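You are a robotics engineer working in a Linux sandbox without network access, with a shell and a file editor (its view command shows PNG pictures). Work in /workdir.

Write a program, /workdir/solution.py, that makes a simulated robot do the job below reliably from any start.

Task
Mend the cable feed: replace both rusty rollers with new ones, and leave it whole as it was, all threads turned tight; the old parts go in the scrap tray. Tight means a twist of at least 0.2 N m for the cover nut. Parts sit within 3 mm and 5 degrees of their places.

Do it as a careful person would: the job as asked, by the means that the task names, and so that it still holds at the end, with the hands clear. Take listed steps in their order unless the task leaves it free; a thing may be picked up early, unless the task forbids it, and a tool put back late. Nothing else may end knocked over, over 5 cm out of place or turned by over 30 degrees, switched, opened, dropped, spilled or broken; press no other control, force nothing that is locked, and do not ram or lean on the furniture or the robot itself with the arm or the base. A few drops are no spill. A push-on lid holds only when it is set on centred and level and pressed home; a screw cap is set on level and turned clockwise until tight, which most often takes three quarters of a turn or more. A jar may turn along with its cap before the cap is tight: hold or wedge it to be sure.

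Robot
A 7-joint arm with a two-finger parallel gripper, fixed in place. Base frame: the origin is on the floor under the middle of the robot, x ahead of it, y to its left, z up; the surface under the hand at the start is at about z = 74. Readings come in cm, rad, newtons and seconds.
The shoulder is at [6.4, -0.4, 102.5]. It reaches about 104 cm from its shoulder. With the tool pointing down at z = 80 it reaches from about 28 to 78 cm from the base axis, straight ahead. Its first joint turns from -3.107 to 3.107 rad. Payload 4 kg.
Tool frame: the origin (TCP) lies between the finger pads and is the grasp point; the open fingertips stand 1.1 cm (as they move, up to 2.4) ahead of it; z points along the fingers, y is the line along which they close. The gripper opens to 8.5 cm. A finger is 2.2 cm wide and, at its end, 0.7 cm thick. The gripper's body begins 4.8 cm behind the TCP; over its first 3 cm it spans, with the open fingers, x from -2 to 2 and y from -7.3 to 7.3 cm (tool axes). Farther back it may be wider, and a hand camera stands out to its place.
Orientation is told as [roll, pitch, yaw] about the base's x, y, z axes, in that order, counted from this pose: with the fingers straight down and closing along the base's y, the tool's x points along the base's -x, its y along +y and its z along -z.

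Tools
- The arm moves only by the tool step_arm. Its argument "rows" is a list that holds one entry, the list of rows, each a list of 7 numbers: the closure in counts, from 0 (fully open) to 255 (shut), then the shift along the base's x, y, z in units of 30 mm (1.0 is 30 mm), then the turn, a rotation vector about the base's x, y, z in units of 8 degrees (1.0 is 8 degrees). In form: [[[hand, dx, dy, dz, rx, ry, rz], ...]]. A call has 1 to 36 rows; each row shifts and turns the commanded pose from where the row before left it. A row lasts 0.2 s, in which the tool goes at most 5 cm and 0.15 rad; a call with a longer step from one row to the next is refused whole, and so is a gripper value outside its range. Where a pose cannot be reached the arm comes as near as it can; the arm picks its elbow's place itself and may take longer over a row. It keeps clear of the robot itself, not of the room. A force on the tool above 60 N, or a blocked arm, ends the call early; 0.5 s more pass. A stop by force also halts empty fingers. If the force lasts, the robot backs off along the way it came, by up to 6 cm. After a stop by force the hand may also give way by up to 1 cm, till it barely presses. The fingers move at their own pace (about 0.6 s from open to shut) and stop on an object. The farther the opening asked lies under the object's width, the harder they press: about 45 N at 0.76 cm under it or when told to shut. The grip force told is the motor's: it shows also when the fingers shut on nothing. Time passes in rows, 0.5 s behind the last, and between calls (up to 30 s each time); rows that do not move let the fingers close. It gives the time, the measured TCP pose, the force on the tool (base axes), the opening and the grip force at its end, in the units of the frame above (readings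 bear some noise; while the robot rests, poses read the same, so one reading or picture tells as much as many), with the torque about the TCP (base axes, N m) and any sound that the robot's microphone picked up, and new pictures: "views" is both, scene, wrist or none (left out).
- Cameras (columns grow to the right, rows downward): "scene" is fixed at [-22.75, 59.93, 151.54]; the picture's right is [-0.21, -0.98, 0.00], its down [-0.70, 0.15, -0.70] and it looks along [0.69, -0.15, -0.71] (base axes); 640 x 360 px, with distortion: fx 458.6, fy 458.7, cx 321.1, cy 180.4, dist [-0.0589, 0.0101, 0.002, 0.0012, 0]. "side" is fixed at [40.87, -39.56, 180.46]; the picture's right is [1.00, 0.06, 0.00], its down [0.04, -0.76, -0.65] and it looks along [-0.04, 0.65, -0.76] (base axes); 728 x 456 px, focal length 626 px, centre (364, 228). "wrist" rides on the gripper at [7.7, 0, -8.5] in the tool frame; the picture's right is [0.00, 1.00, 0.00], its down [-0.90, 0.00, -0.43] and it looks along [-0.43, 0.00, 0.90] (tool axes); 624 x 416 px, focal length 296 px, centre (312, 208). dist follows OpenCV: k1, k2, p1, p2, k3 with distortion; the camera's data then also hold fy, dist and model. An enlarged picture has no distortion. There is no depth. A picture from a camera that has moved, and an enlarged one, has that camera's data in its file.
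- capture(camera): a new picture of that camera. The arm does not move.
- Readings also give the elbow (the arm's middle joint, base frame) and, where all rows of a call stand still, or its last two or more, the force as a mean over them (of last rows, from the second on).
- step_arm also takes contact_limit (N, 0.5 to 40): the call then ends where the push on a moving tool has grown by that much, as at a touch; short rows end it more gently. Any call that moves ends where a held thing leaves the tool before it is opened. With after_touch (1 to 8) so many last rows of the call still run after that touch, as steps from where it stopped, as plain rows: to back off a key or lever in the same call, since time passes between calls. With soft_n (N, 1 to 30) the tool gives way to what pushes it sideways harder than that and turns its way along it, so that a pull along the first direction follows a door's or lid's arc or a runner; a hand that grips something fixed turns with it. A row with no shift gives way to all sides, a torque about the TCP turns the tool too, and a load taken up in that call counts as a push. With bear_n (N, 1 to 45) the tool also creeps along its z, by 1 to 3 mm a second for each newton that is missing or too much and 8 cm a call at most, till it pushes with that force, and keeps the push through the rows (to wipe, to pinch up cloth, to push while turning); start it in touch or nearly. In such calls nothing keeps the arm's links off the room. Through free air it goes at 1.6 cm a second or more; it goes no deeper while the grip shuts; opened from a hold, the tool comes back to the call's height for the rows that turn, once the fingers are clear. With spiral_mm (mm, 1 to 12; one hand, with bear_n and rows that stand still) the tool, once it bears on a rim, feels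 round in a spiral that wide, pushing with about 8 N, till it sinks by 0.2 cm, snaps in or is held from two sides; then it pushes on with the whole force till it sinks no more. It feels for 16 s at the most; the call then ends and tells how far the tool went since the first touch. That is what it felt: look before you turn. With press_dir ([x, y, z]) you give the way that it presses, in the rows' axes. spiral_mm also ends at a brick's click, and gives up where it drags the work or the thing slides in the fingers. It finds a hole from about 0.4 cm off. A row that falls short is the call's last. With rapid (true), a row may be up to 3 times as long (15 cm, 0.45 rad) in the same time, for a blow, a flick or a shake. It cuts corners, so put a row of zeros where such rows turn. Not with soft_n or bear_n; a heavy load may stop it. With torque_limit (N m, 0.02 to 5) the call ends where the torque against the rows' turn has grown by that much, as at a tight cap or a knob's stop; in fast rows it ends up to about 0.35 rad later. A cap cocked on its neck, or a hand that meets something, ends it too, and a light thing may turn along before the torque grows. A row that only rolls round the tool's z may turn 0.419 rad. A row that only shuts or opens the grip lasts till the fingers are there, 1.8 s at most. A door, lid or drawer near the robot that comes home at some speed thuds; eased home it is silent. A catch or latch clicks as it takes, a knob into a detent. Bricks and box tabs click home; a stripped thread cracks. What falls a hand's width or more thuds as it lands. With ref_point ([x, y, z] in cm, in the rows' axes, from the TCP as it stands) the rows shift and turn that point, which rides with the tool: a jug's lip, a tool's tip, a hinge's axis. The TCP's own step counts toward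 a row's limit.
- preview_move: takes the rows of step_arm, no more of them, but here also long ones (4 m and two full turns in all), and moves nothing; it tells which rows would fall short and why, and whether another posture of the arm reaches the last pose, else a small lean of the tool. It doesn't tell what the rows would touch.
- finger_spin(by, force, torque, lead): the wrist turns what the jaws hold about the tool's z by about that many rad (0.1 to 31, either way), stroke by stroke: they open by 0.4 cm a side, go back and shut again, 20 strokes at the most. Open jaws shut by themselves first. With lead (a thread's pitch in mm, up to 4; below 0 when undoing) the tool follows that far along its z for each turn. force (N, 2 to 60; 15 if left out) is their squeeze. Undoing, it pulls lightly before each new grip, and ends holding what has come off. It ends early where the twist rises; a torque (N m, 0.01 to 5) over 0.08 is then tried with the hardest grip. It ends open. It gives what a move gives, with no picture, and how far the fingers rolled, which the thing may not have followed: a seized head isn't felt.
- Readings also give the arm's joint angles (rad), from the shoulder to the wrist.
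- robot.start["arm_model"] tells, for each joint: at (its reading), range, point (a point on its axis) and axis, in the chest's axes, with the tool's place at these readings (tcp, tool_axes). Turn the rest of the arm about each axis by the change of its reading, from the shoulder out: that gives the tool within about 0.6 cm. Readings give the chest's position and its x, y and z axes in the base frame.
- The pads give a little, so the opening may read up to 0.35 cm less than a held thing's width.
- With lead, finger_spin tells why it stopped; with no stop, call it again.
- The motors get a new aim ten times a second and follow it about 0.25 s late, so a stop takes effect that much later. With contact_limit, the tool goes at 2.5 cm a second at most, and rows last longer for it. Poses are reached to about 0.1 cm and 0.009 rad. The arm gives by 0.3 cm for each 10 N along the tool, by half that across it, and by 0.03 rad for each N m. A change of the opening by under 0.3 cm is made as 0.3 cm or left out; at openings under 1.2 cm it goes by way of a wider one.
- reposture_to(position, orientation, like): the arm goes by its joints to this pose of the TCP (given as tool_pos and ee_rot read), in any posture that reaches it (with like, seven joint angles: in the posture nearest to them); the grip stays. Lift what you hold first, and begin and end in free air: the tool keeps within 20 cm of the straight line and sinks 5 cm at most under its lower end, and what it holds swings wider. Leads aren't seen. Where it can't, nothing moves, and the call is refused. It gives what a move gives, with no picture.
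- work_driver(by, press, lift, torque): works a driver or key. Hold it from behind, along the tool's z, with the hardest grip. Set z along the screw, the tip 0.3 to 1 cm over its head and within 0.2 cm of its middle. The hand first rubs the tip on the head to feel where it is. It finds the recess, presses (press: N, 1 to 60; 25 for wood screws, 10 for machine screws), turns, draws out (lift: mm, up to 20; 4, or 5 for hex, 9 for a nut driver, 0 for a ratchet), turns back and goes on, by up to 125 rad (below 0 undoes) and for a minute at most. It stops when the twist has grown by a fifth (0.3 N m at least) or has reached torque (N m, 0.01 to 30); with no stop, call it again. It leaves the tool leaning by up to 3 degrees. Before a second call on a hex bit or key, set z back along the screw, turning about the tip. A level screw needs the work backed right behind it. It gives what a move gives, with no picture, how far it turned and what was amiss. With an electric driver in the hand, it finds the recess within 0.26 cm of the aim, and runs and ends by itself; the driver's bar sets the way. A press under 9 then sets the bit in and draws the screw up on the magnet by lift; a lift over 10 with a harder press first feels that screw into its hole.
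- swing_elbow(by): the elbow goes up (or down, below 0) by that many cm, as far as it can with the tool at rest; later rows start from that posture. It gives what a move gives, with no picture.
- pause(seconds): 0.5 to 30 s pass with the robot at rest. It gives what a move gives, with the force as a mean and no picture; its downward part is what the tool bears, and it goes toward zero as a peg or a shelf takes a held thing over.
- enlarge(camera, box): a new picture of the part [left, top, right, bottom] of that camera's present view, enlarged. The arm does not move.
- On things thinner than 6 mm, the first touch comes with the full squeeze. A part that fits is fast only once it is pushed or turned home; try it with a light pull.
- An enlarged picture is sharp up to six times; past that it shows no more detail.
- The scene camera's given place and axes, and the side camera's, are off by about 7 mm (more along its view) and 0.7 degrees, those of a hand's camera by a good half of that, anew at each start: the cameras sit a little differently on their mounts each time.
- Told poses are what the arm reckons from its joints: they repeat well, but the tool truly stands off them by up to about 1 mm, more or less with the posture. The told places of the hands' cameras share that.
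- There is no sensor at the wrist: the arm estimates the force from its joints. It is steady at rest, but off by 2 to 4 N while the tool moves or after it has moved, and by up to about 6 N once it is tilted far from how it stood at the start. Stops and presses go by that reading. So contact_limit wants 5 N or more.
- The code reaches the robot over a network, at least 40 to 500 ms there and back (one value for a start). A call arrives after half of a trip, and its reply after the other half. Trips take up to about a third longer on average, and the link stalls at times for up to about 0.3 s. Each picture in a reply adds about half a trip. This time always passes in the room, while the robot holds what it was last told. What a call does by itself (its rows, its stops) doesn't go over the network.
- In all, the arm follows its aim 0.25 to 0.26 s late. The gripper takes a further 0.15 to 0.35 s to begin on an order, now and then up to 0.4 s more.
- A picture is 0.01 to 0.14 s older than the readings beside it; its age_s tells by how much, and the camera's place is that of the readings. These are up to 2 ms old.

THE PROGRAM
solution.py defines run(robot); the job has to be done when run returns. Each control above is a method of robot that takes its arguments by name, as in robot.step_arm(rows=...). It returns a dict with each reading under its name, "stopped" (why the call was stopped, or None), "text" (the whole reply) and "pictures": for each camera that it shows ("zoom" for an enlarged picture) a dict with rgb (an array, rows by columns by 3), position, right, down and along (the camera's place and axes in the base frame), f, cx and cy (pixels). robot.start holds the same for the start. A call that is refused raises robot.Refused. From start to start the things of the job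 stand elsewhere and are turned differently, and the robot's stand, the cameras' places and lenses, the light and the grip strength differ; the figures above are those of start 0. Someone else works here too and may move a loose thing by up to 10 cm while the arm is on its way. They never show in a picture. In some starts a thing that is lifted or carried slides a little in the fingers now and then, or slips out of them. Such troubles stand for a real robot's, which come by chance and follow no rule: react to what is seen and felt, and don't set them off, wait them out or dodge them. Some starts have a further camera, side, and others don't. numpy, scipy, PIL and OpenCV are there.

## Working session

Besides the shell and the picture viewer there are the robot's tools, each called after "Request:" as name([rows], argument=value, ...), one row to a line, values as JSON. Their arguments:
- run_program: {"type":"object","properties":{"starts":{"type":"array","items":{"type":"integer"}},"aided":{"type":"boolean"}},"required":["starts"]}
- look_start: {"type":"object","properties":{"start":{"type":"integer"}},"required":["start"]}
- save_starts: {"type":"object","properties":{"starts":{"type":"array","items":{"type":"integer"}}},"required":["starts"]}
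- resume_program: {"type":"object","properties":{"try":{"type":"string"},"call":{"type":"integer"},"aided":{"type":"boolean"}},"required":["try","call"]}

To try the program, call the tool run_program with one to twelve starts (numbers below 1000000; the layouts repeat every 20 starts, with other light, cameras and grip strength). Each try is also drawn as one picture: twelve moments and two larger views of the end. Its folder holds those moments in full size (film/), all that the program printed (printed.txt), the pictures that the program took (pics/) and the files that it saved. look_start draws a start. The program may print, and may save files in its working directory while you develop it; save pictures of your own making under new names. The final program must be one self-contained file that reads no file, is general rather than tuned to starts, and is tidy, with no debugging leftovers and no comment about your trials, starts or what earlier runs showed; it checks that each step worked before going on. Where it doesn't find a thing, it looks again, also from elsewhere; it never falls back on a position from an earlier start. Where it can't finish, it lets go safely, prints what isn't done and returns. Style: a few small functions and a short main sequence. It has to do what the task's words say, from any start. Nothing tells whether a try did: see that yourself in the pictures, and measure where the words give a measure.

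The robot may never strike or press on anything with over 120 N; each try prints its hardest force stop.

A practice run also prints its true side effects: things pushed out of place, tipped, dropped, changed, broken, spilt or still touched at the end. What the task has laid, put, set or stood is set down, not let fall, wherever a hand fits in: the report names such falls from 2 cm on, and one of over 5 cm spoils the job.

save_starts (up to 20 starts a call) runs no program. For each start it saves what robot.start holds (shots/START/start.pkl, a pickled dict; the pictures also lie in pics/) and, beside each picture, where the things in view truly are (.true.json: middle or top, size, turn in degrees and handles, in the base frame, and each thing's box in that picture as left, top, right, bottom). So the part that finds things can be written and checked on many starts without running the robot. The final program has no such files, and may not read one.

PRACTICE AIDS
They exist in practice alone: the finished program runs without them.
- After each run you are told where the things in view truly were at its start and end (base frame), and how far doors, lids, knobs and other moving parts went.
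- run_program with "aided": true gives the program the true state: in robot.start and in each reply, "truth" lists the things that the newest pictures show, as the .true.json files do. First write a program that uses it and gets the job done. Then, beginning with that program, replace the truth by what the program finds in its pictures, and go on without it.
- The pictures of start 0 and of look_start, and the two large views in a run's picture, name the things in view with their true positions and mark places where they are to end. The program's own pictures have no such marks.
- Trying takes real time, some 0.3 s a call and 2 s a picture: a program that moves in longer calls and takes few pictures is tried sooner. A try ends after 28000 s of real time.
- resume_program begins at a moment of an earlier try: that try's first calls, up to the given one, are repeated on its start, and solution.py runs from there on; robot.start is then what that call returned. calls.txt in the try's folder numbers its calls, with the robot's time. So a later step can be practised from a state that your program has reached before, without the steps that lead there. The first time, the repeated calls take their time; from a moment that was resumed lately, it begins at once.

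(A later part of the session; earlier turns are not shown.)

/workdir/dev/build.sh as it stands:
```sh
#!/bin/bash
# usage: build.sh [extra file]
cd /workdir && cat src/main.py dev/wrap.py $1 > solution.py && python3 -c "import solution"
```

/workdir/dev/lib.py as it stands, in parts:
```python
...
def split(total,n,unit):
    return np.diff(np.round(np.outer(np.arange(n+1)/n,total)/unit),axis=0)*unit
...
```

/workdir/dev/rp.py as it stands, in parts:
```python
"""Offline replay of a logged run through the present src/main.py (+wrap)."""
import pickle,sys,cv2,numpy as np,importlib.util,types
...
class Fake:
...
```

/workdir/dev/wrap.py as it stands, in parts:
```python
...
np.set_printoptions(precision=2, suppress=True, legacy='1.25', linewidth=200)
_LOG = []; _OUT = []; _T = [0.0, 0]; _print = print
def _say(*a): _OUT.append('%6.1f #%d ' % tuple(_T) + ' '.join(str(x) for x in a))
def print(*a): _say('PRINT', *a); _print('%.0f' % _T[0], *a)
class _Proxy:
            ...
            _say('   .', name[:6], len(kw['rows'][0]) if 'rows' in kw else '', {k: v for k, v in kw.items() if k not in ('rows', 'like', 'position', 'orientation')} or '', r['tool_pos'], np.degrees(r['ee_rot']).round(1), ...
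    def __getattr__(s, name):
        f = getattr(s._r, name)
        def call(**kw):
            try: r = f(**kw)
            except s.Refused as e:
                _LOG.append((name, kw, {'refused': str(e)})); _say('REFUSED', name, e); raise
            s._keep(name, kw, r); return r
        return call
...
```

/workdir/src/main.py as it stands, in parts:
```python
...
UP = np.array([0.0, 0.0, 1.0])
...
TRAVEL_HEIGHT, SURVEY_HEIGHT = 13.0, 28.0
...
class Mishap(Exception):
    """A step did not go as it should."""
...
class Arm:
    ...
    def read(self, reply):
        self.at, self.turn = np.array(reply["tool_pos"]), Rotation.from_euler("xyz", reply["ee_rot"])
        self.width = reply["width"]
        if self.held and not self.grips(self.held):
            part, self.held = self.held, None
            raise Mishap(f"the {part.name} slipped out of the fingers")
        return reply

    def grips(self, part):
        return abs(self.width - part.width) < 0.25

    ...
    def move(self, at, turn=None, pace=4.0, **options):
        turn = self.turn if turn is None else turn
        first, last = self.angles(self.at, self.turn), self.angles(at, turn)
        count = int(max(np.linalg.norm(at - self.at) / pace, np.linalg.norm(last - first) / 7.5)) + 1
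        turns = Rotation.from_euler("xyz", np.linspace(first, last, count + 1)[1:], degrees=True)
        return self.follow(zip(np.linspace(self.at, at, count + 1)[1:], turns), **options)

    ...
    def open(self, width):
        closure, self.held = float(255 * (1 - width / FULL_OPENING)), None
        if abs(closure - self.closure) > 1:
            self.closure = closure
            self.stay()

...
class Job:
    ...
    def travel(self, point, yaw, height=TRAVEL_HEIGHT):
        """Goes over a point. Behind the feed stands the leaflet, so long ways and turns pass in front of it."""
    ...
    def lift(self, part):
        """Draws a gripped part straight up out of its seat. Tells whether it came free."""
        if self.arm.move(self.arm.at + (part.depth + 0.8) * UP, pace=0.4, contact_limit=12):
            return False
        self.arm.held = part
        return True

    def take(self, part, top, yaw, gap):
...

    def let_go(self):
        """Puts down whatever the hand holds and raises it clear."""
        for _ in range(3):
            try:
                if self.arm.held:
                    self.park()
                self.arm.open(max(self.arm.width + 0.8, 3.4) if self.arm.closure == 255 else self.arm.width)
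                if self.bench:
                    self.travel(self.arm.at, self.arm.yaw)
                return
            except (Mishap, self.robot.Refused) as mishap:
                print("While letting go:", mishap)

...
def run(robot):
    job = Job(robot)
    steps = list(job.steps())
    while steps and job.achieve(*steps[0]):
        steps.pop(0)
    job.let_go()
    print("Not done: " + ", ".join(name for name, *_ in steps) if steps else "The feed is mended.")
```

Request:
run_program(starts=[1,2,3,4,5,6], aided=true)

```text
start 1: the program ran to its end; ended at 871 s after 406 calls; force stops 0; side effects: none; picture: runs/013_start1/film.png
truly, at the start (base frame, cm): feed roller middle [57.4, 33.2, 74.8], turned -162.0 degrees; feed roller middle [24.8, 48.4, 74.8], turned 0.0 degrees; feed cover middle [45.6, 38.5, 80.9], turned -45.0 degrees; cover nut middle [41.9, 42.2, 80.9], turned -45.0 degrees; cover nut middle [49.3, 34.9, 80.9], turned -45.0 degrees; rusty roller middle [43.5, 39.1, 78.2], turned -45.0 degrees; rusty roller middle [46.2, 36.5, 78.2], turned -45.0 degrees; scrap top [60.1, 17.8, 74.4], turned -32.0 degrees; scrap tray middle [60.1, 17.8, 75.4], turned -32.0 degrees
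truly, at the end (base frame, cm): feed roller middle [47.1, 40.1, 78.2], turned -45.0 degrees; feed roller middle [43.6, 39.1, 78.2], turned 0.0 degrees; feed roller middle [46.2, 36.5, 78.2], turned 36.0 degrees; feed cover middle [45.6, 38.5, 80.9], turned -44.0 degrees; cover nut middle [49.3, 34.9, 80.9], turned -132.0 degrees; cover nut middle [41.9, 42.2, 80.9], turned -136.0 degrees; rusty roller middle [58.1, 19.1, 75.2], turned -65.0 degrees; rusty roller middle [62.3, 16.5, 75.2], turned 179.0 degrees; scrap top [60.1, 17.8, 74.4], turned -32.0 degrees; leaflet middle [59.6, 52.2, 87.3], turned -46.0 degrees; scrap tray middle [60.1, 17.8, 75.4], turned -32.0 degrees
481 fit the cover: the cover did not come free
870 The feed is mended.

start 2: the program ran to its end; ended at 763 s after 384 calls; force stops 0; side effects: none; picture: runs/013_start2/film.png
truly, at the start (base frame, cm): feed roller middle [31.2, 34.9, 74.8], turned 72.0 degrees; feed roller middle [40.0, 36.8, 74.8], turned -128.0 degrees; feed cover middle [49.1, 27.9, 80.9], turned -45.0 degrees; cover nut middle [45.5, 31.6, 80.9], turned -45.0 degrees; cover nut middle [52.8, 24.3, 80.9], turned -45.0 degrees; rusty roller middle [47.1, 28.5, 78.2], turned -45.0 degrees; rusty roller middle [49.7, 25.9, 78.2], turned -45.0 degrees; scrap top [60.2, 12.7, 74.4], turned -44.0 degrees
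truly, at the end (base frame, cm): feed roller middle [50.7, 29.5, 78.2], turned -45.0 degrees; feed roller middle [49.7, 25.9, 78.2], turned 122.0 degrees; feed roller middle [47.1, 28.5, 78.2], turned 110.0 degrees; feed cover middle [49.1, 27.9, 80.9], turned -45.0 degrees; cover nut middle [52.8, 24.3, 80.9], turned -136.0 degrees; cover nut middle [45.5, 31.6, 80.9], turned -120.0 degrees; rusty roller middle [58.4, 14.6, 75.2], turned -75.0 degrees; rusty roller middle [62.0, 10.9, 75.2], turned 165.0 degrees; scrap top [60.2, 12.7, 74.4], turned -44.0 degrees; scrap tray middle [60.2, 12.7, 75.4], turned -44.0 degrees; leaflet middle [64.0, 40.8, 87.3], turned -47.0 degrees
763 The feed is mended.

start 3: the program ran to its end; ended at 740 s after 385 calls; force stops 0; side effects: none; picture: runs/013_start3/film.png
truly, at the start (base frame, cm): feed roller middle [25.8, 56.0, 74.8], turned -173.0 degrees; feed roller middle [26.6, 27.8, 74.8], turned 102.0 degrees; feed cover middle [38.5, 31.5, 80.9], turned -45.0 degrees; cover nut middle [34.9, 35.1, 80.9], turned -45.0 degrees; cover nut middle [42.2, 27.8, 80.9], turned -45.0 degrees; rusty roller middle [36.5, 32.0, 78.2], turned -45.0 degrees; rusty roller middle [39.1, 29.4, 78.2], turned -45.0 degrees; scrap top [49.6, 9.5, 74.4], turned -29.0 degrees; scrap tray middle [49.6, 9.5, 75.4], turned -29.0 degrees
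truly, at the end (base frame, cm): feed roller middle [40.1, 33.0, 78.2], turned -45.0 degrees; feed roller middle [39.1, 29.4, 78.2], turned -140.0 degrees; feed roller middle [36.5, 32.1, 78.2], turned 35.0 degrees; feed cover middle [38.6, 31.5, 80.9], turned -45.0 degrees; cover nut middle [42.2, 27.8, 80.9], turned -129.0 degrees; cover nut middle [34.9, 35.1, 80.9], turned -138.0 degrees; rusty roller middle [47.4, 10.6, 75.2], turned -60.0 degrees; rusty roller middle [51.8, 8.2, 75.2], turned -177.0 degrees; scrap top [49.6, 9.5, 74.4], turned -29.0 degrees; leaflet middle [52.6, 45.5, 87.3], turned -45.0 degrees; scrap tray middle [49.6, 9.5, 75.4], turned -29.0 degrees
740 The feed is mended.

start 4: the program ran to its end; ended at 849 s after 383 calls; force stops 0; side effects: none; picture: runs/013_start4/film.png
truly, at the start (base frame, cm): feed roller middle [37.8, 64.4, 74.8], turned -72.0 degrees; feed roller middle [27.6, 59.1, 74.8], turned -69.0 degrees; feed cover middle [45.6, 52.7, 80.9], turned -45.0 degrees; cover nut middle [41.9, 56.4, 80.9], turned -45.0 degrees; cover nut middle [49.3, 49.0, 80.9], turned -45.0 degrees; rusty roller middle [43.5, 53.2, 78.2], turned -45.0 degrees; rusty roller middle [46.2, 50.6, 78.2], turned -45.0 degrees; scrap top [59.0, 30.2, 74.4], turned -35.0 degrees
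truly, at the end (base frame, cm): feed roller middle [47.1, 54.2, 78.2], turned -45.0 degrees; feed roller middle [46.1, 50.6, 78.2], turned -150.0 degrees; feed roller middle [43.5, 53.2, 78.2], turned -154.0 degrees; feed cover middle [45.6, 52.7, 80.9], turned -45.0 degrees; cover nut middle [49.3, 49.0, 80.9], turned -153.0 degrees; cover nut middle [41.9, 56.4, 80.9], turned -144.0 degrees; rusty roller middle [61.2, 28.8, 75.2], turned -65.0 degrees; rusty roller middle [57.1, 31.7, 75.2], turned 175.0 degrees; scrap top [59.0, 30.2, 74.4], turned -35.0 degrees; leaflet middle [59.6, 66.7, 87.3], turned -45.0 degrees; scrap tray middle [59.0, 30.2, 75.4], turned -35.0 degrees
849 The feed is mended.

start 5: the program ran to its end; ended at 823 s after 386 calls; force stops 0; side effects: none; picture: runs/013_start5/film.png
truly, at the start (base frame, cm): feed roller middle [51.1, 52.5, 74.8], turned 57.0 degrees; feed roller middle [37.5, 56.5, 74.8], turned 155.0 degrees; feed cover middle [56.2, 42.1, 80.9], turned -45.0 degrees; cover nut middle [52.5, 45.8, 80.9], turned -45.0 degrees; cover nut middle [59.9, 38.4, 80.9], turned -45.0 degrees; rusty roller middle [54.1, 42.6, 78.2], turned -45.0 degrees; rusty roller middle [56.8, 40.0, 78.2], turned -45.0 degrees; scrap top [67.4, 28.4, 74.4], turned -61.0 degrees
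truly, at the end (base frame, cm): feed roller middle [57.7, 43.6, 78.2], turned -45.0 degrees; feed roller middle [54.1, 42.6, 78.2], turned -57.0 degrees; feed roller middle [56.8, 40.0, 78.2], turned -162.0 degrees; feed cover middle [56.2, 42.2, 80.9], turned -45.0 degrees; cover nut middle [59.9, 38.4, 80.9], turned -141.0 degrees; cover nut middle [52.5, 45.8, 80.9], turned -134.0 degrees; rusty roller middle [66.2, 30.7, 75.2], turned -92.0 degrees; rusty roller middle [68.7, 26.4, 75.2], turned 149.0 degrees; scrap top [67.4, 28.4, 74.4], turned -61.0 degrees; scrap tray middle [67.4, 28.4, 75.4], turned -61.0 degrees; leaflet middle [67.1, 58.7, 87.3], turned -47.0 degrees
823 The feed is mended.

start 6: the program ran to its end; ended at 776 s after 382 calls; force stops 0; side effects: none; picture: runs/013_start6/film.png
truly, at the start (base frame, cm): feed roller middle [54.2, 33.0, 78.2], turned -45.0 degrees; feed roller middle [35.4, 43.1, 74.8], turned -144.0 degrees; feed roller middle [29.6, 40.2, 74.8], turned 66.0 degrees; feed cover middle [52.7, 31.5, 80.9], turned -45.0 degrees; cover nut middle [49.0, 35.2, 80.9], turned -45.0 degrees; cover nut middle [56.4, 27.8, 80.9], turned -45.0 degrees; rusty roller middle [50.6, 32.0, 78.2], turned -45.0 degrees; rusty roller middle [53.2, 29.4, 78.2], turned -45.0 degrees; scrap top [63.7, 10.1, 74.4], turned -48.0 degrees; leaflet middle [66.2, 46.1, 87.3], turned -44.0 degrees; scrap tray middle [63.7, 10.1, 75.4], turned -48.0 degrees
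truly, at the end (base frame, cm): feed roller middle [54.2, 33.0, 78.2], turned -45.0 degrees; feed roller middle [50.6, 32.0, 78.2], turned 146.0 degrees; feed roller middle [53.2, 29.4, 78.2], turned 110.0 degrees; feed cover middle [52.7, 31.6, 80.9], turned -45.0 degrees; cover nut middle [56.4, 27.8, 80.9], turned -96.0 degrees; cover nut middle [49.0, 35.2, 80.9], turned -122.0 degrees; rusty roller middle [62.0, 11.9, 75.2], turned -78.0 degrees; rusty roller middle [65.4, 8.2, 75.2], turned 163.0 degrees; scrap top [63.7, 10.1, 74.4], turned -48.0 degrees; leaflet middle [66.2, 46.1, 87.3], turned -44.0 degrees; scrap tray middle [63.7, 10.1, 75.4], turned -48.0 degrees
776 The feed is mended.
```

```bash
cd /workdir; grep -h "#26[0-9] " runs/013_start1/log.txt | cut -c1-170 | tail -14; echo; tail -22 runs/013_start3/log.txt | cut -c1-230; for k in 1 2 3 4 5 6; do echo == $k; grep -h "finger \|nut_top\|spiral" runs/013_start$k/log.txt | sed -e 's/{.*}//' -e 's/the twist at the wrist//' | cut -c1-190 | tail -6; done
```

```text
 504.2 #260    . step_a 2  [30.04, 39.26, 81.87] [  -0.1    0.  -135.2] F [0.5, -0.1, 1.9] Mz 0.09 w 4.61 0.0
 505.2 #261    . step_a 1 {'views': 'wrist'} [30.05, 39.26, 81.92] [  -0.1    0.1 -135.2] F [0.7, -0.1, 1.7] Mz 0.12 w 4.61 0.0
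 505.2 #261 spot cover [30.07 39.17 76.91] 1.50 -> ([30.07 39.17 76.91])
 505.2 #261 standing_pose cover [30.07 39.17 76.91] -135.11 -> ([30.05 39.11 76.91],-135.24)
 506.3 #262    . step_a 1  [29.97, 39.07, 79.49] [   0.1   -0.4 -135.1] F [0.3, -0.3, 1.1] Mz 0.03 w 4.61 0.0
 508.9 #263    . step_a 9 {'contact_limit': 7} [30.17, 39.15, 77.36] [   0.3    0.4 -135.1] F [0.6, 0.5, 1.0] Mz 0.12 w 4.61 0.0
 510.7 #264    . step_a 1  [30.14, 39.14, 77.42] [   0.1    0.4 -135.1] F [1.2, 0.4, 0.7] Mz 0.1 w 3.0 50.0
 513.0 #265    . step_a 8 {'contact_limit': 12} [30.13, 39.13, 80.49] [   0.2    0.4 -135.1] F [-0.4, 0.6, -2.4] Mz 0.01 w 3.0 49.8
 514.1 #266    . step_a 2  [30.16, 39.1, 86.95] [  -0.1   -0.1 -135.1] F [0.3, 0.5, -1.3] Mz -0.19 w 3.0 49.8
 516.4 #267    . step_a 4  [45.55, 38.67, 86.83] [  -0.1   -0.1 -135.1] F [0.0, -0.4, -0.7] Mz -0.04 w 3.0 49.8
 518.1 #268    . step_a 1  [45.6, 38.64, 86.95] [  -0.1   -0.1 -135.1] F [0.4, -0.3, -0.9] Mz -0.14 w 3.0 49.5
 518.1 #269 hold -> ([ 0.01 -0.   -0.39],R[-0.   0.6 -0.9])

 685.6 #369    . step_a 13  [42.07, 27.74, 83.12] [-0.3  0.1 -2.2] F [-1.1, -3.1, -2.2] Mz 0.19 w 3.33 0.0
 686.3 #370    . step_a 1  [42.19, 27.8, 83.09] [ 0.2  0.2 -2.4] F [-0.4, -2.6, -1.3] Mz 0.22 w 3.33 0.0
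 687.5 #371    . step_a 1  [42.19, 27.82, 83.1] [ 0.2  0.2 -2.4] F [-0.3, -3.2, -1.1] Mz 0.21 w 2.49 51.5
 691.8 #372    . step_a 13 {'torque_limit': 0.45} [42.19, 27.77, 82.95] [-0.1 -0.3 77.5] F [-0.4, -2.1, 0.3] Mz 0.18 w 2.49 52.1
 692.9 #373    . step_a 1  [42.2, 27.86, 83.04] [-0.1 -0.3 77.6] F [-1.0, -2.1, 0.3] Mz 0.21 w 3.33 0.0
 697.5 #374    . step_a 13  [42.19, 27.81, 83.0] [ 0.1 -0.1 -2.5] F [-1.6, -2.6, 0.4] Mz 0.23 w 3.33 0.1
 698.7 #375    . step_a 1  [42.18, 27.84, 82.99] [ 0.  -0.1 -2.6] F [-1.8, -1.5, 0.4] Mz 0.21 w 2.49 51.8
 702.9 #376    . step_a 13 {'torque_limit': 0.45} [42.2, 27.75, 82.9] [ 0.   0.  77.1] F [-0.3, -7.1, 0.3] Mz -0.03 w 2.44 51.6
 704.0 #377    . step_a 1  [42.18, 27.83, 82.96] [ 0.   0.  77.6] F [-0.9, -2.4, -0.7] Mz -0.01 w 3.33 0.1
 706.3 #378    . step_a 7  [42.21, 27.84, 82.99] [   0.2   -0.2 -142.5] F [-1.5, -1.7, -0.7] Mz 0.04 w 3.33 0.1
 707.0 #379    . step_a 1  [42.16, 27.73, 82.97] [  -0.2    0.1 -142.6] F [-1.5, -2.0, -0.5] Mz 0.04 w 3.33 0.1
 708.2 #380    . step_a 1  [42.13, 27.77, 82.98] [  -0.2    0.1 -142.6] F [-2.5, -1.1, 0.0] Mz 0.0 w 2.49 51.9
 736.1 #381    . finger  {'by': 12, 'force': 30, 'lead': 1.0, 'torque': 0.45} [42.15, 27.81, 82.86] [  0.    0.  149.4] F [-0.8, -2.2, -1.1] Mz -0.08 w 3.72 0.1 fingers rolled: 3.892 strokes: 4 stopped: the twist at the wrist rose
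 737.0 #382    . step_a 2  [42.1, 27.78, 86.95] [ -0.1   0.1 149.4] F [-1.1, -1.3, 0.2] Mz 0.06 w 3.72 0.1
 737.8 #383    . step_a 1  [42.26, 27.8, 86.96] [  0.    0.  149.4] F [-1.3, -0.8, 0.7] Mz 0.1 w 3.72 0.1
 738.5 #384    . step_a 1 {'views': 'wrist'} [42.23, 27.8, 86.95] [  0.    0.  149.4] F [-1.2, -0.9, 0.7] Mz 0.09 w 3.72 0.0
 738.5 #384 spot nut [42.16 27.79 81.63] 0.80 -> ([42.1  27.85 81.63])
 738.5 #384 standing_pose nut [42.1  27.85 81.63] 0 -> ([42.12 27.84 81.63],0.00)
 738.5 #384 nut_top 1 -> [42.16 27.79 81.74]
 738.5 #384 achieve tighten a nut -> True
 739.5 #385    . step_a 1  [42.24, 27.8, 86.96] [  0.    0.  149.4] F [-1.2, -0.9, 0.7] Mz 0.1 w 3.72 0.0
 739.5 #385 PRINT The feed is mended.
== 1
 563.1 #300 nut_top -1 -> [41.93 42.26 82.27]
 697.6 #338    . finger   [41.92, 42.27, 82.79] [  -0.1   -0.3 -133.4] F [-0.4, -0.5, 0.2] Mz 0.09 w 3.6 0.0 fingers rolled: 3.979 strokes: 5 stopped:  rose to the torque asked for
 700.6 #341 nut_top -1 -> [41.93 42.26 81.65]
 734.3 #365 nut_top 1 -> [49.3  34.93 82.25]
 866.4 #402    . finger   [49.27, 34.9, 82.76] [  -0.2   -0.3 -170.4] F [-0.7, -0.1, 0.8] Mz 0.22 w 3.72 0.1 fingers rolled: 4.224 strokes: 5 stopped:  rose to the torque asked for
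 869.4 #405 nut_top 1 -> [49.3  34.93 81.71]
== 2
 486.1 #277 nut_top -1 -> [45.5  31.61 82.19]
 599.2 #314    . finger   [45.51, 31.64, 82.76] [   0.    -0.3 -155.7] F [1.4, -0.5, -1.8] Mz -0.08 w 3.73 0.0 fingers rolled: 4.346 strokes: 4 stopped:  rose to the torque asked for
 601.7 #317 nut_top -1 -> [45.5  31.61 81.67]
 630.6 #341 nut_top 1 -> [52.84 24.25 82.24]
 759.9 #380    . finger   [52.79, 24.26, 82.8] [  -0.1    0.  -175.6] F [0.9, -1.0, -1.2] Mz 0.04 w 3.67 0.0 fingers rolled: 4.398 strokes: 5 stopped:  rose to the torque asked for
 762.4 #383 nut_top 1 -> [52.84 24.25 81.71]
== 3
 473.0 #279 nut_top -1 -> [34.81 35.15 82.29]
 586.3 #315    . finger   [34.77, 35.16, 82.84] [ -0.2  -0.2 164.8] F [-2.0, -1.6, -0.4] Mz 0.11 w 3.61 0.2 fingers rolled: 3.875 strokes: 4 stopped:  rose to the torque asked for
 588.8 #318 nut_top -1 -> [34.81 35.15 81.69]
 619.2 #342 nut_top 1 -> [42.16 27.79 82.3 ]
 736.1 #381    . finger   [42.15, 27.81, 82.86] [  0.    0.  149.4] F [-0.8, -2.2, -1.1] Mz -0.08 w 3.72 0.1 fingers rolled: 3.892 strokes: 4 stopped:  rose to the torque asked for
 738.5 #384 nut_top 1 -> [42.16 27.79 81.74]
== 4
 540.8 #277 nut_top -1 -> [41.95 56.33 82.44]
 672.5 #315    . finger   [41.91, 56.3, 82.92] [   0.1   -0.1 -132.1] F [-0.6, -0.6, 0.0] Mz 0.07 w 3.71 0.1 fingers rolled: 4.102 strokes: 4 stopped:  rose to the torque asked for
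 675.4 #318 nut_top -1 -> [41.95 56.33 81.77]
 708.5 #342 nut_top 1 -> [49.3  48.98 82.44]
 844.6 #379    . finger   [49.36, 48.99, 82.91] [  -0.1    0.7 -148.3] F [-0.7, -0.4, -0.5] Mz 0.05 w 3.71 0.1 fingers rolled: 4.084 strokes: 5 stopped:  rose to the torque asked for
 847.5 #382 nut_top 1 -> [49.3  48.98 81.77]
== 5
 524.0 #278 nut_top -1 -> [52.55 45.73 82.33]
 648.0 #315    . finger   [52.51, 45.68, 82.82] [  -0.2   -0.1 -140.8] F [0.8, 1.1, -0.9] Mz 0.0 w 3.71 0.1 fingers rolled: 3.84 strokes: 4 stopped:  rose to the torque asked for
 650.8 #318 nut_top -1 -> [52.55 45.73 81.68]
 682.4 #342 nut_top 1 -> [59.9  38.37 82.32]
 819.4 #382    . finger   [59.92, 38.38, 82.82] [   0.     0.4 -161.2] F [1.5, 0.1, -0.9] Mz -0.02 w 3.63 0.0 fingers rolled: 3.735 strokes: 5 stopped:  rose to the torque asked for
 822.3 #385 nut_top 1 -> [59.9  38.37 81.74]
== 6
 484.4 #277 nut_top -1 -> [48.98 35.22 82.25]
 607.2 #315    . finger   [48.96, 35.17, 82.77] [  -0.1   -0.2 -154.7] F [0.7, 0.9, -1.8] Mz 0.19 w 3.72 0.0 fingers rolled: 4.171 strokes: 4 stopped:  rose to the torque asked for
 609.8 #318 nut_top -1 -> [48.98 35.22 81.78]
 640.4 #342 nut_top 1 -> [56.29 27.82 82.35]
 772.1 #378    . finger   [56.26, 27.86, 82.7] [  0.    0.3 155. ] F [-0.3, -0.8, -0.8] Mz -0.03 w 3.76 0.0 fingers rolled: 4.084 strokes: 5 stopped:  rose to the torque asked for
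 774.7 #381 nut_top 1 -> [56.29 27.82 81.66]
```

View /workdir/runs/013_start1/film.png

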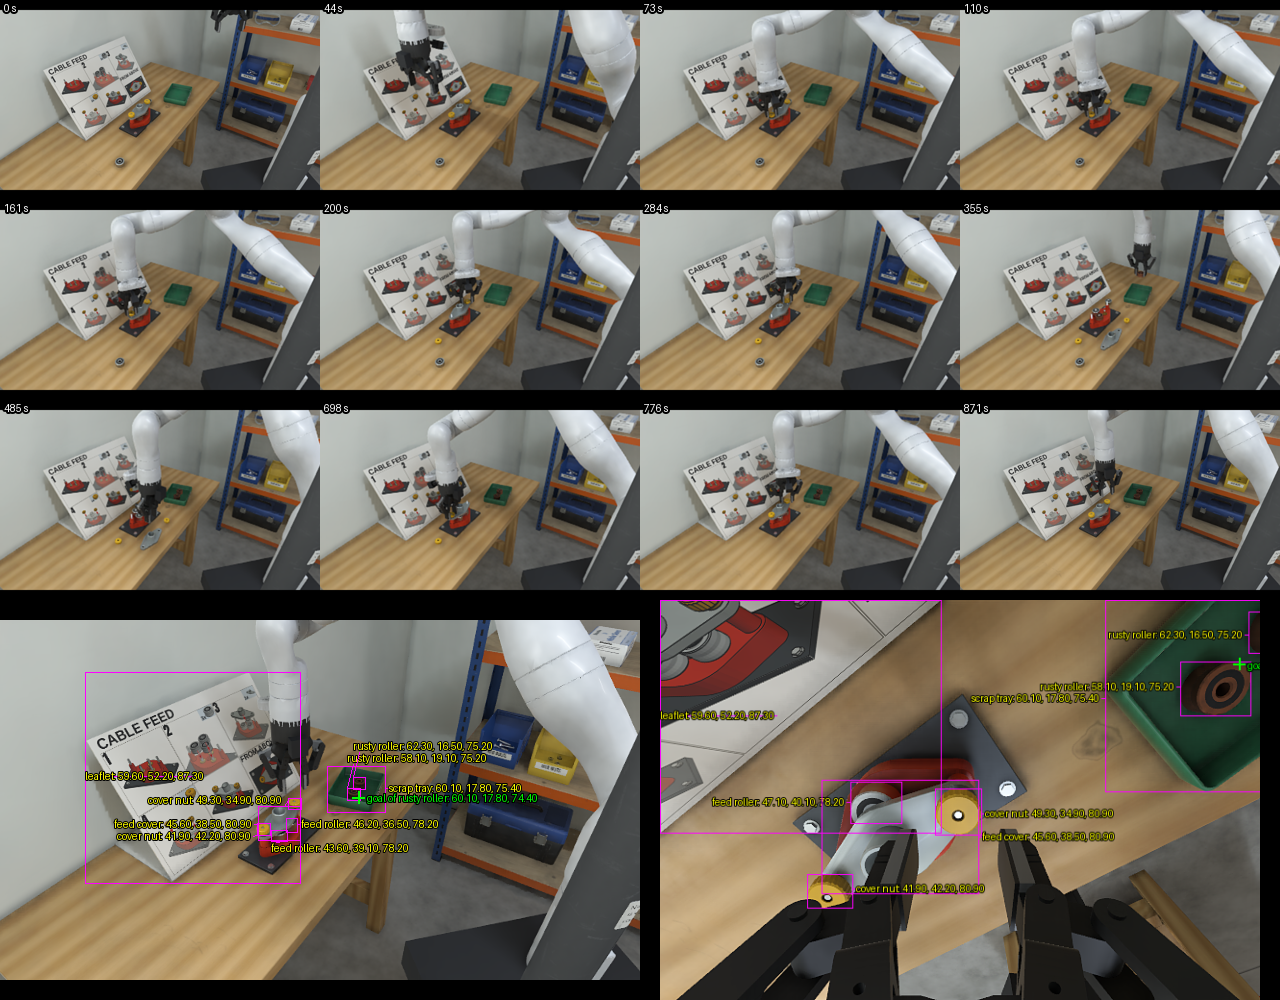

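```bash
cd /workdir && grep -h -B9 -A4 "did not come free" runs/013_start1/log.txt | cut -c1-200; cd dev; cat > t9.py <<'E'
from rp import *
import sys
# movement of things that the robot was not holding / unexpected in-hand poses
for run in sys.argv[1:]:
    print(run,[l.split('->')[1].strip().replace('  ',' ') for l in open(f'/workdir/runs/{run}/log.txt') if ' hold ' in l and (lambda x:abs(x[0])>0.2 or abs(x[4])>2.5 or x[2]<-1.3)([float(t) for t in __import__('re').findall(r'-?\d+\.\d*',l.split('->')[1])] or [9]*6)])
E
python3 t9.py 013_start{1,2,3,4,5,6}; grep -h "lift\|contact_limit': 12" ../runs/013_start*/log.txt | grep TOUCH | cut -c1-170; grep -h "torque_limit" ../runs/013_start*/log.txt | grep -i stopp | cut -c1-200
```

```text
 470.8 #236    . step_a 1  [34.04, 35.84, 86.9] [   0.1    0.  -134.2] F [-0.4, 0.0, 0.7] Mz -0.12 w 4.56 0.1
 472.0 #237    . step_a 2  [34.07, 35.87, 81.88] [  -0.2    0.1 -134.2] F [0.7, 0.9, 1.3] Mz 0.08 w 4.56 0.0
 472.9 #238    . step_a 1 {'views': 'wrist'} [34.05, 35.85, 81.83] [  -0.2    0.2 -134.2] F [0.6, 0.5, 1.5] Mz 0.13 w 4.56 0.0
 472.9 #238 spot cover [34.06 35.83 76.91] 1.50 -> ([34.06 35.89 76.91])
 472.9 #238 standing_pose cover [34.06 35.89 76.91] -134.32 -> ([34.02 35.82 76.91],-134.38)
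 474.0 #239    . step_a 1  [34.0, 35.8, 79.64] [   0.1   -0.1 -134.3] F [-0.1, -1.6, 0.6] Mz -0.03 w 4.56 0.1
 477.0 #240    . step_a 10 {'contact_limit': 7} [34.03, 35.85, 77.33] [   0.1   -0.1 -134.3] F [0.4, 0.5, 0.9] Mz 0.15 w 4.56 0.0
 478.8 #241    . step_a 1  [34.0, 35.85, 77.32] [   0.1   -0.1 -134.3] F [0.4, 0.8, 1.4] Mz 0.13 w 3.0 49.8
 481.2 #242    . step_a 8 {'contact_limit': 12} [34.06, 35.83, 80.45] [   0.1   -0.1 -134.3] F [0.7, -0.2, -0.8] Mz -0.03 w 0.0 36.7 stopped in row 8: the held thing left the tool; the commanded pose 
 481.2 #242 PRINT fit the cover: the cover did not come free
 482.8 #243    . step_a 1  [34.06, 35.83, 80.44] [   0.1   -0.1 -134.2] F [0.7, -0.2, -0.8] Mz -0.03 w 3.41 0.0
 484.0 #244    . step_a 2  [34.03, 35.88, 86.96] [   0.1   -0.1 -134.3] F [-0.7, 0.2, -0.9] Mz -0.04 w 3.41 0.1
 484.9 #245    . step_a 1  [34.16, 35.77, 86.86] [   0.1   -0.1 -134.3] F [-0.4, 0.5, -0.2] Mz 0.02 w 3.41 0.2
 486.3 #246    . step_a 3  [45.63, 38.63, 86.96] [  -0.5    0.  -134.7] F [-1.0, -0.2, 0.4] Mz -0.01 w 3.41 0.1
013_start1 []
013_start2 ['([ 0.15 -0.02 -1.31],R[-0. -2.3 0. ])']
013_start3 ['([-0.04 0.01 -1.32],R[ 0.  0.1 -0. ])', '([-0.13 -0.  -0.25],R[-0. -3.3 0.5])']
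013_start4 []
013_start5 ['([-0.21 0.  -0.99],R[-0.  0.6 0. ])']
013_start6 []
```

```bash
cd /workdir && python3 - <<'E'
s=open('src/main.py').read()
def rep(a,b,n=1):
    global s
    assert s.count(a)>=1,a
    s=s.replace(a,b)
rep('''        if self.arm.move(self.arm.at + (part.depth + 0.8) * UP, pace=0.4, contact_limit=12):
            return False
        self.arm.held = part
        return True
''','''        stuck = self.arm.move(self.arm.at + (part.depth + 0.8) * UP, pace=0.4, contact_limit=12)
        if not self.arm.grips(part):
            raise Mishap(f"the {part.name} slipped out of the fingers")
        self.arm.held = None if stuck else part
        return not stuck
''')
rep('''    def let_go(self):''','''    def let_go(self, height=TRAVEL_HEIGHT):''')
rep('''                    self.travel(self.arm.at, self.arm.yaw)
                return''','''                    self.travel(self.arm.at, self.arm.yaw, height)
                return''')
rep('''    job.let_go()
''','''    job.let_go(SURVEY_HEIGHT)
''')
open('src/main.py','w').write(s)
w=open('dev/wrap.py').read()
w=w.replace("""    def __getattr__(s, name):""","""        for t in r.get('truth') or []:
            key = (t['name'], tuple(np.round(np.array(t['centre']) / 0.01)))
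            old = [o for o in _SEEN if o[0] == t['name'] and np.linalg.norm(np.array(o[1]) - t['centre']) < 0.35 and abs(o[2] - t.get('tilt', 0)) < 4]
            if not old and t['name'] not in ('scrap', 'leaflet'):
                _SEEN.append((t['name'], t['centre'], t.get('tilt', 0))); _say('TRUTH', t['name'], t['centre'], 'yaw', t.get('yaw'), 'tilt', t.get('tilt'), 'inhand' if 'tool_pos' not in r or np.linalg.norm(np.array(r['tool_pos']) - t['centre']) < 3 else '')
    def __getattr__(s, name):""").replace("_LOG = [];","_LOG = []; _SEEN = [];")
open('dev/wrap.py','w').write(w)
E
dev/build.sh; cd dev; python3 - <<'E'
from rp import *
f=Fake('013_start1')
for i in (238,247,249,257,261):
    print(i,[(t['centre'],t['yaw'],t['tilt']) for t in f.log[i][2].get('truth') or [] if t['name']=='feed cover'])
E
```

```text
238 [([34.1, 35.8, 75.5], -45.0, 0)]
247 [([34.1, 35.9, 75.5], -45.0, 0)]
249 [([34.1, 35.9, 75.5], -45.0, 0)]
257 [([30.1, 39.1, 75.5], -45.0, 0)]
261 [([30.1, 39.1, 75.5], -45.0, 0)]
```

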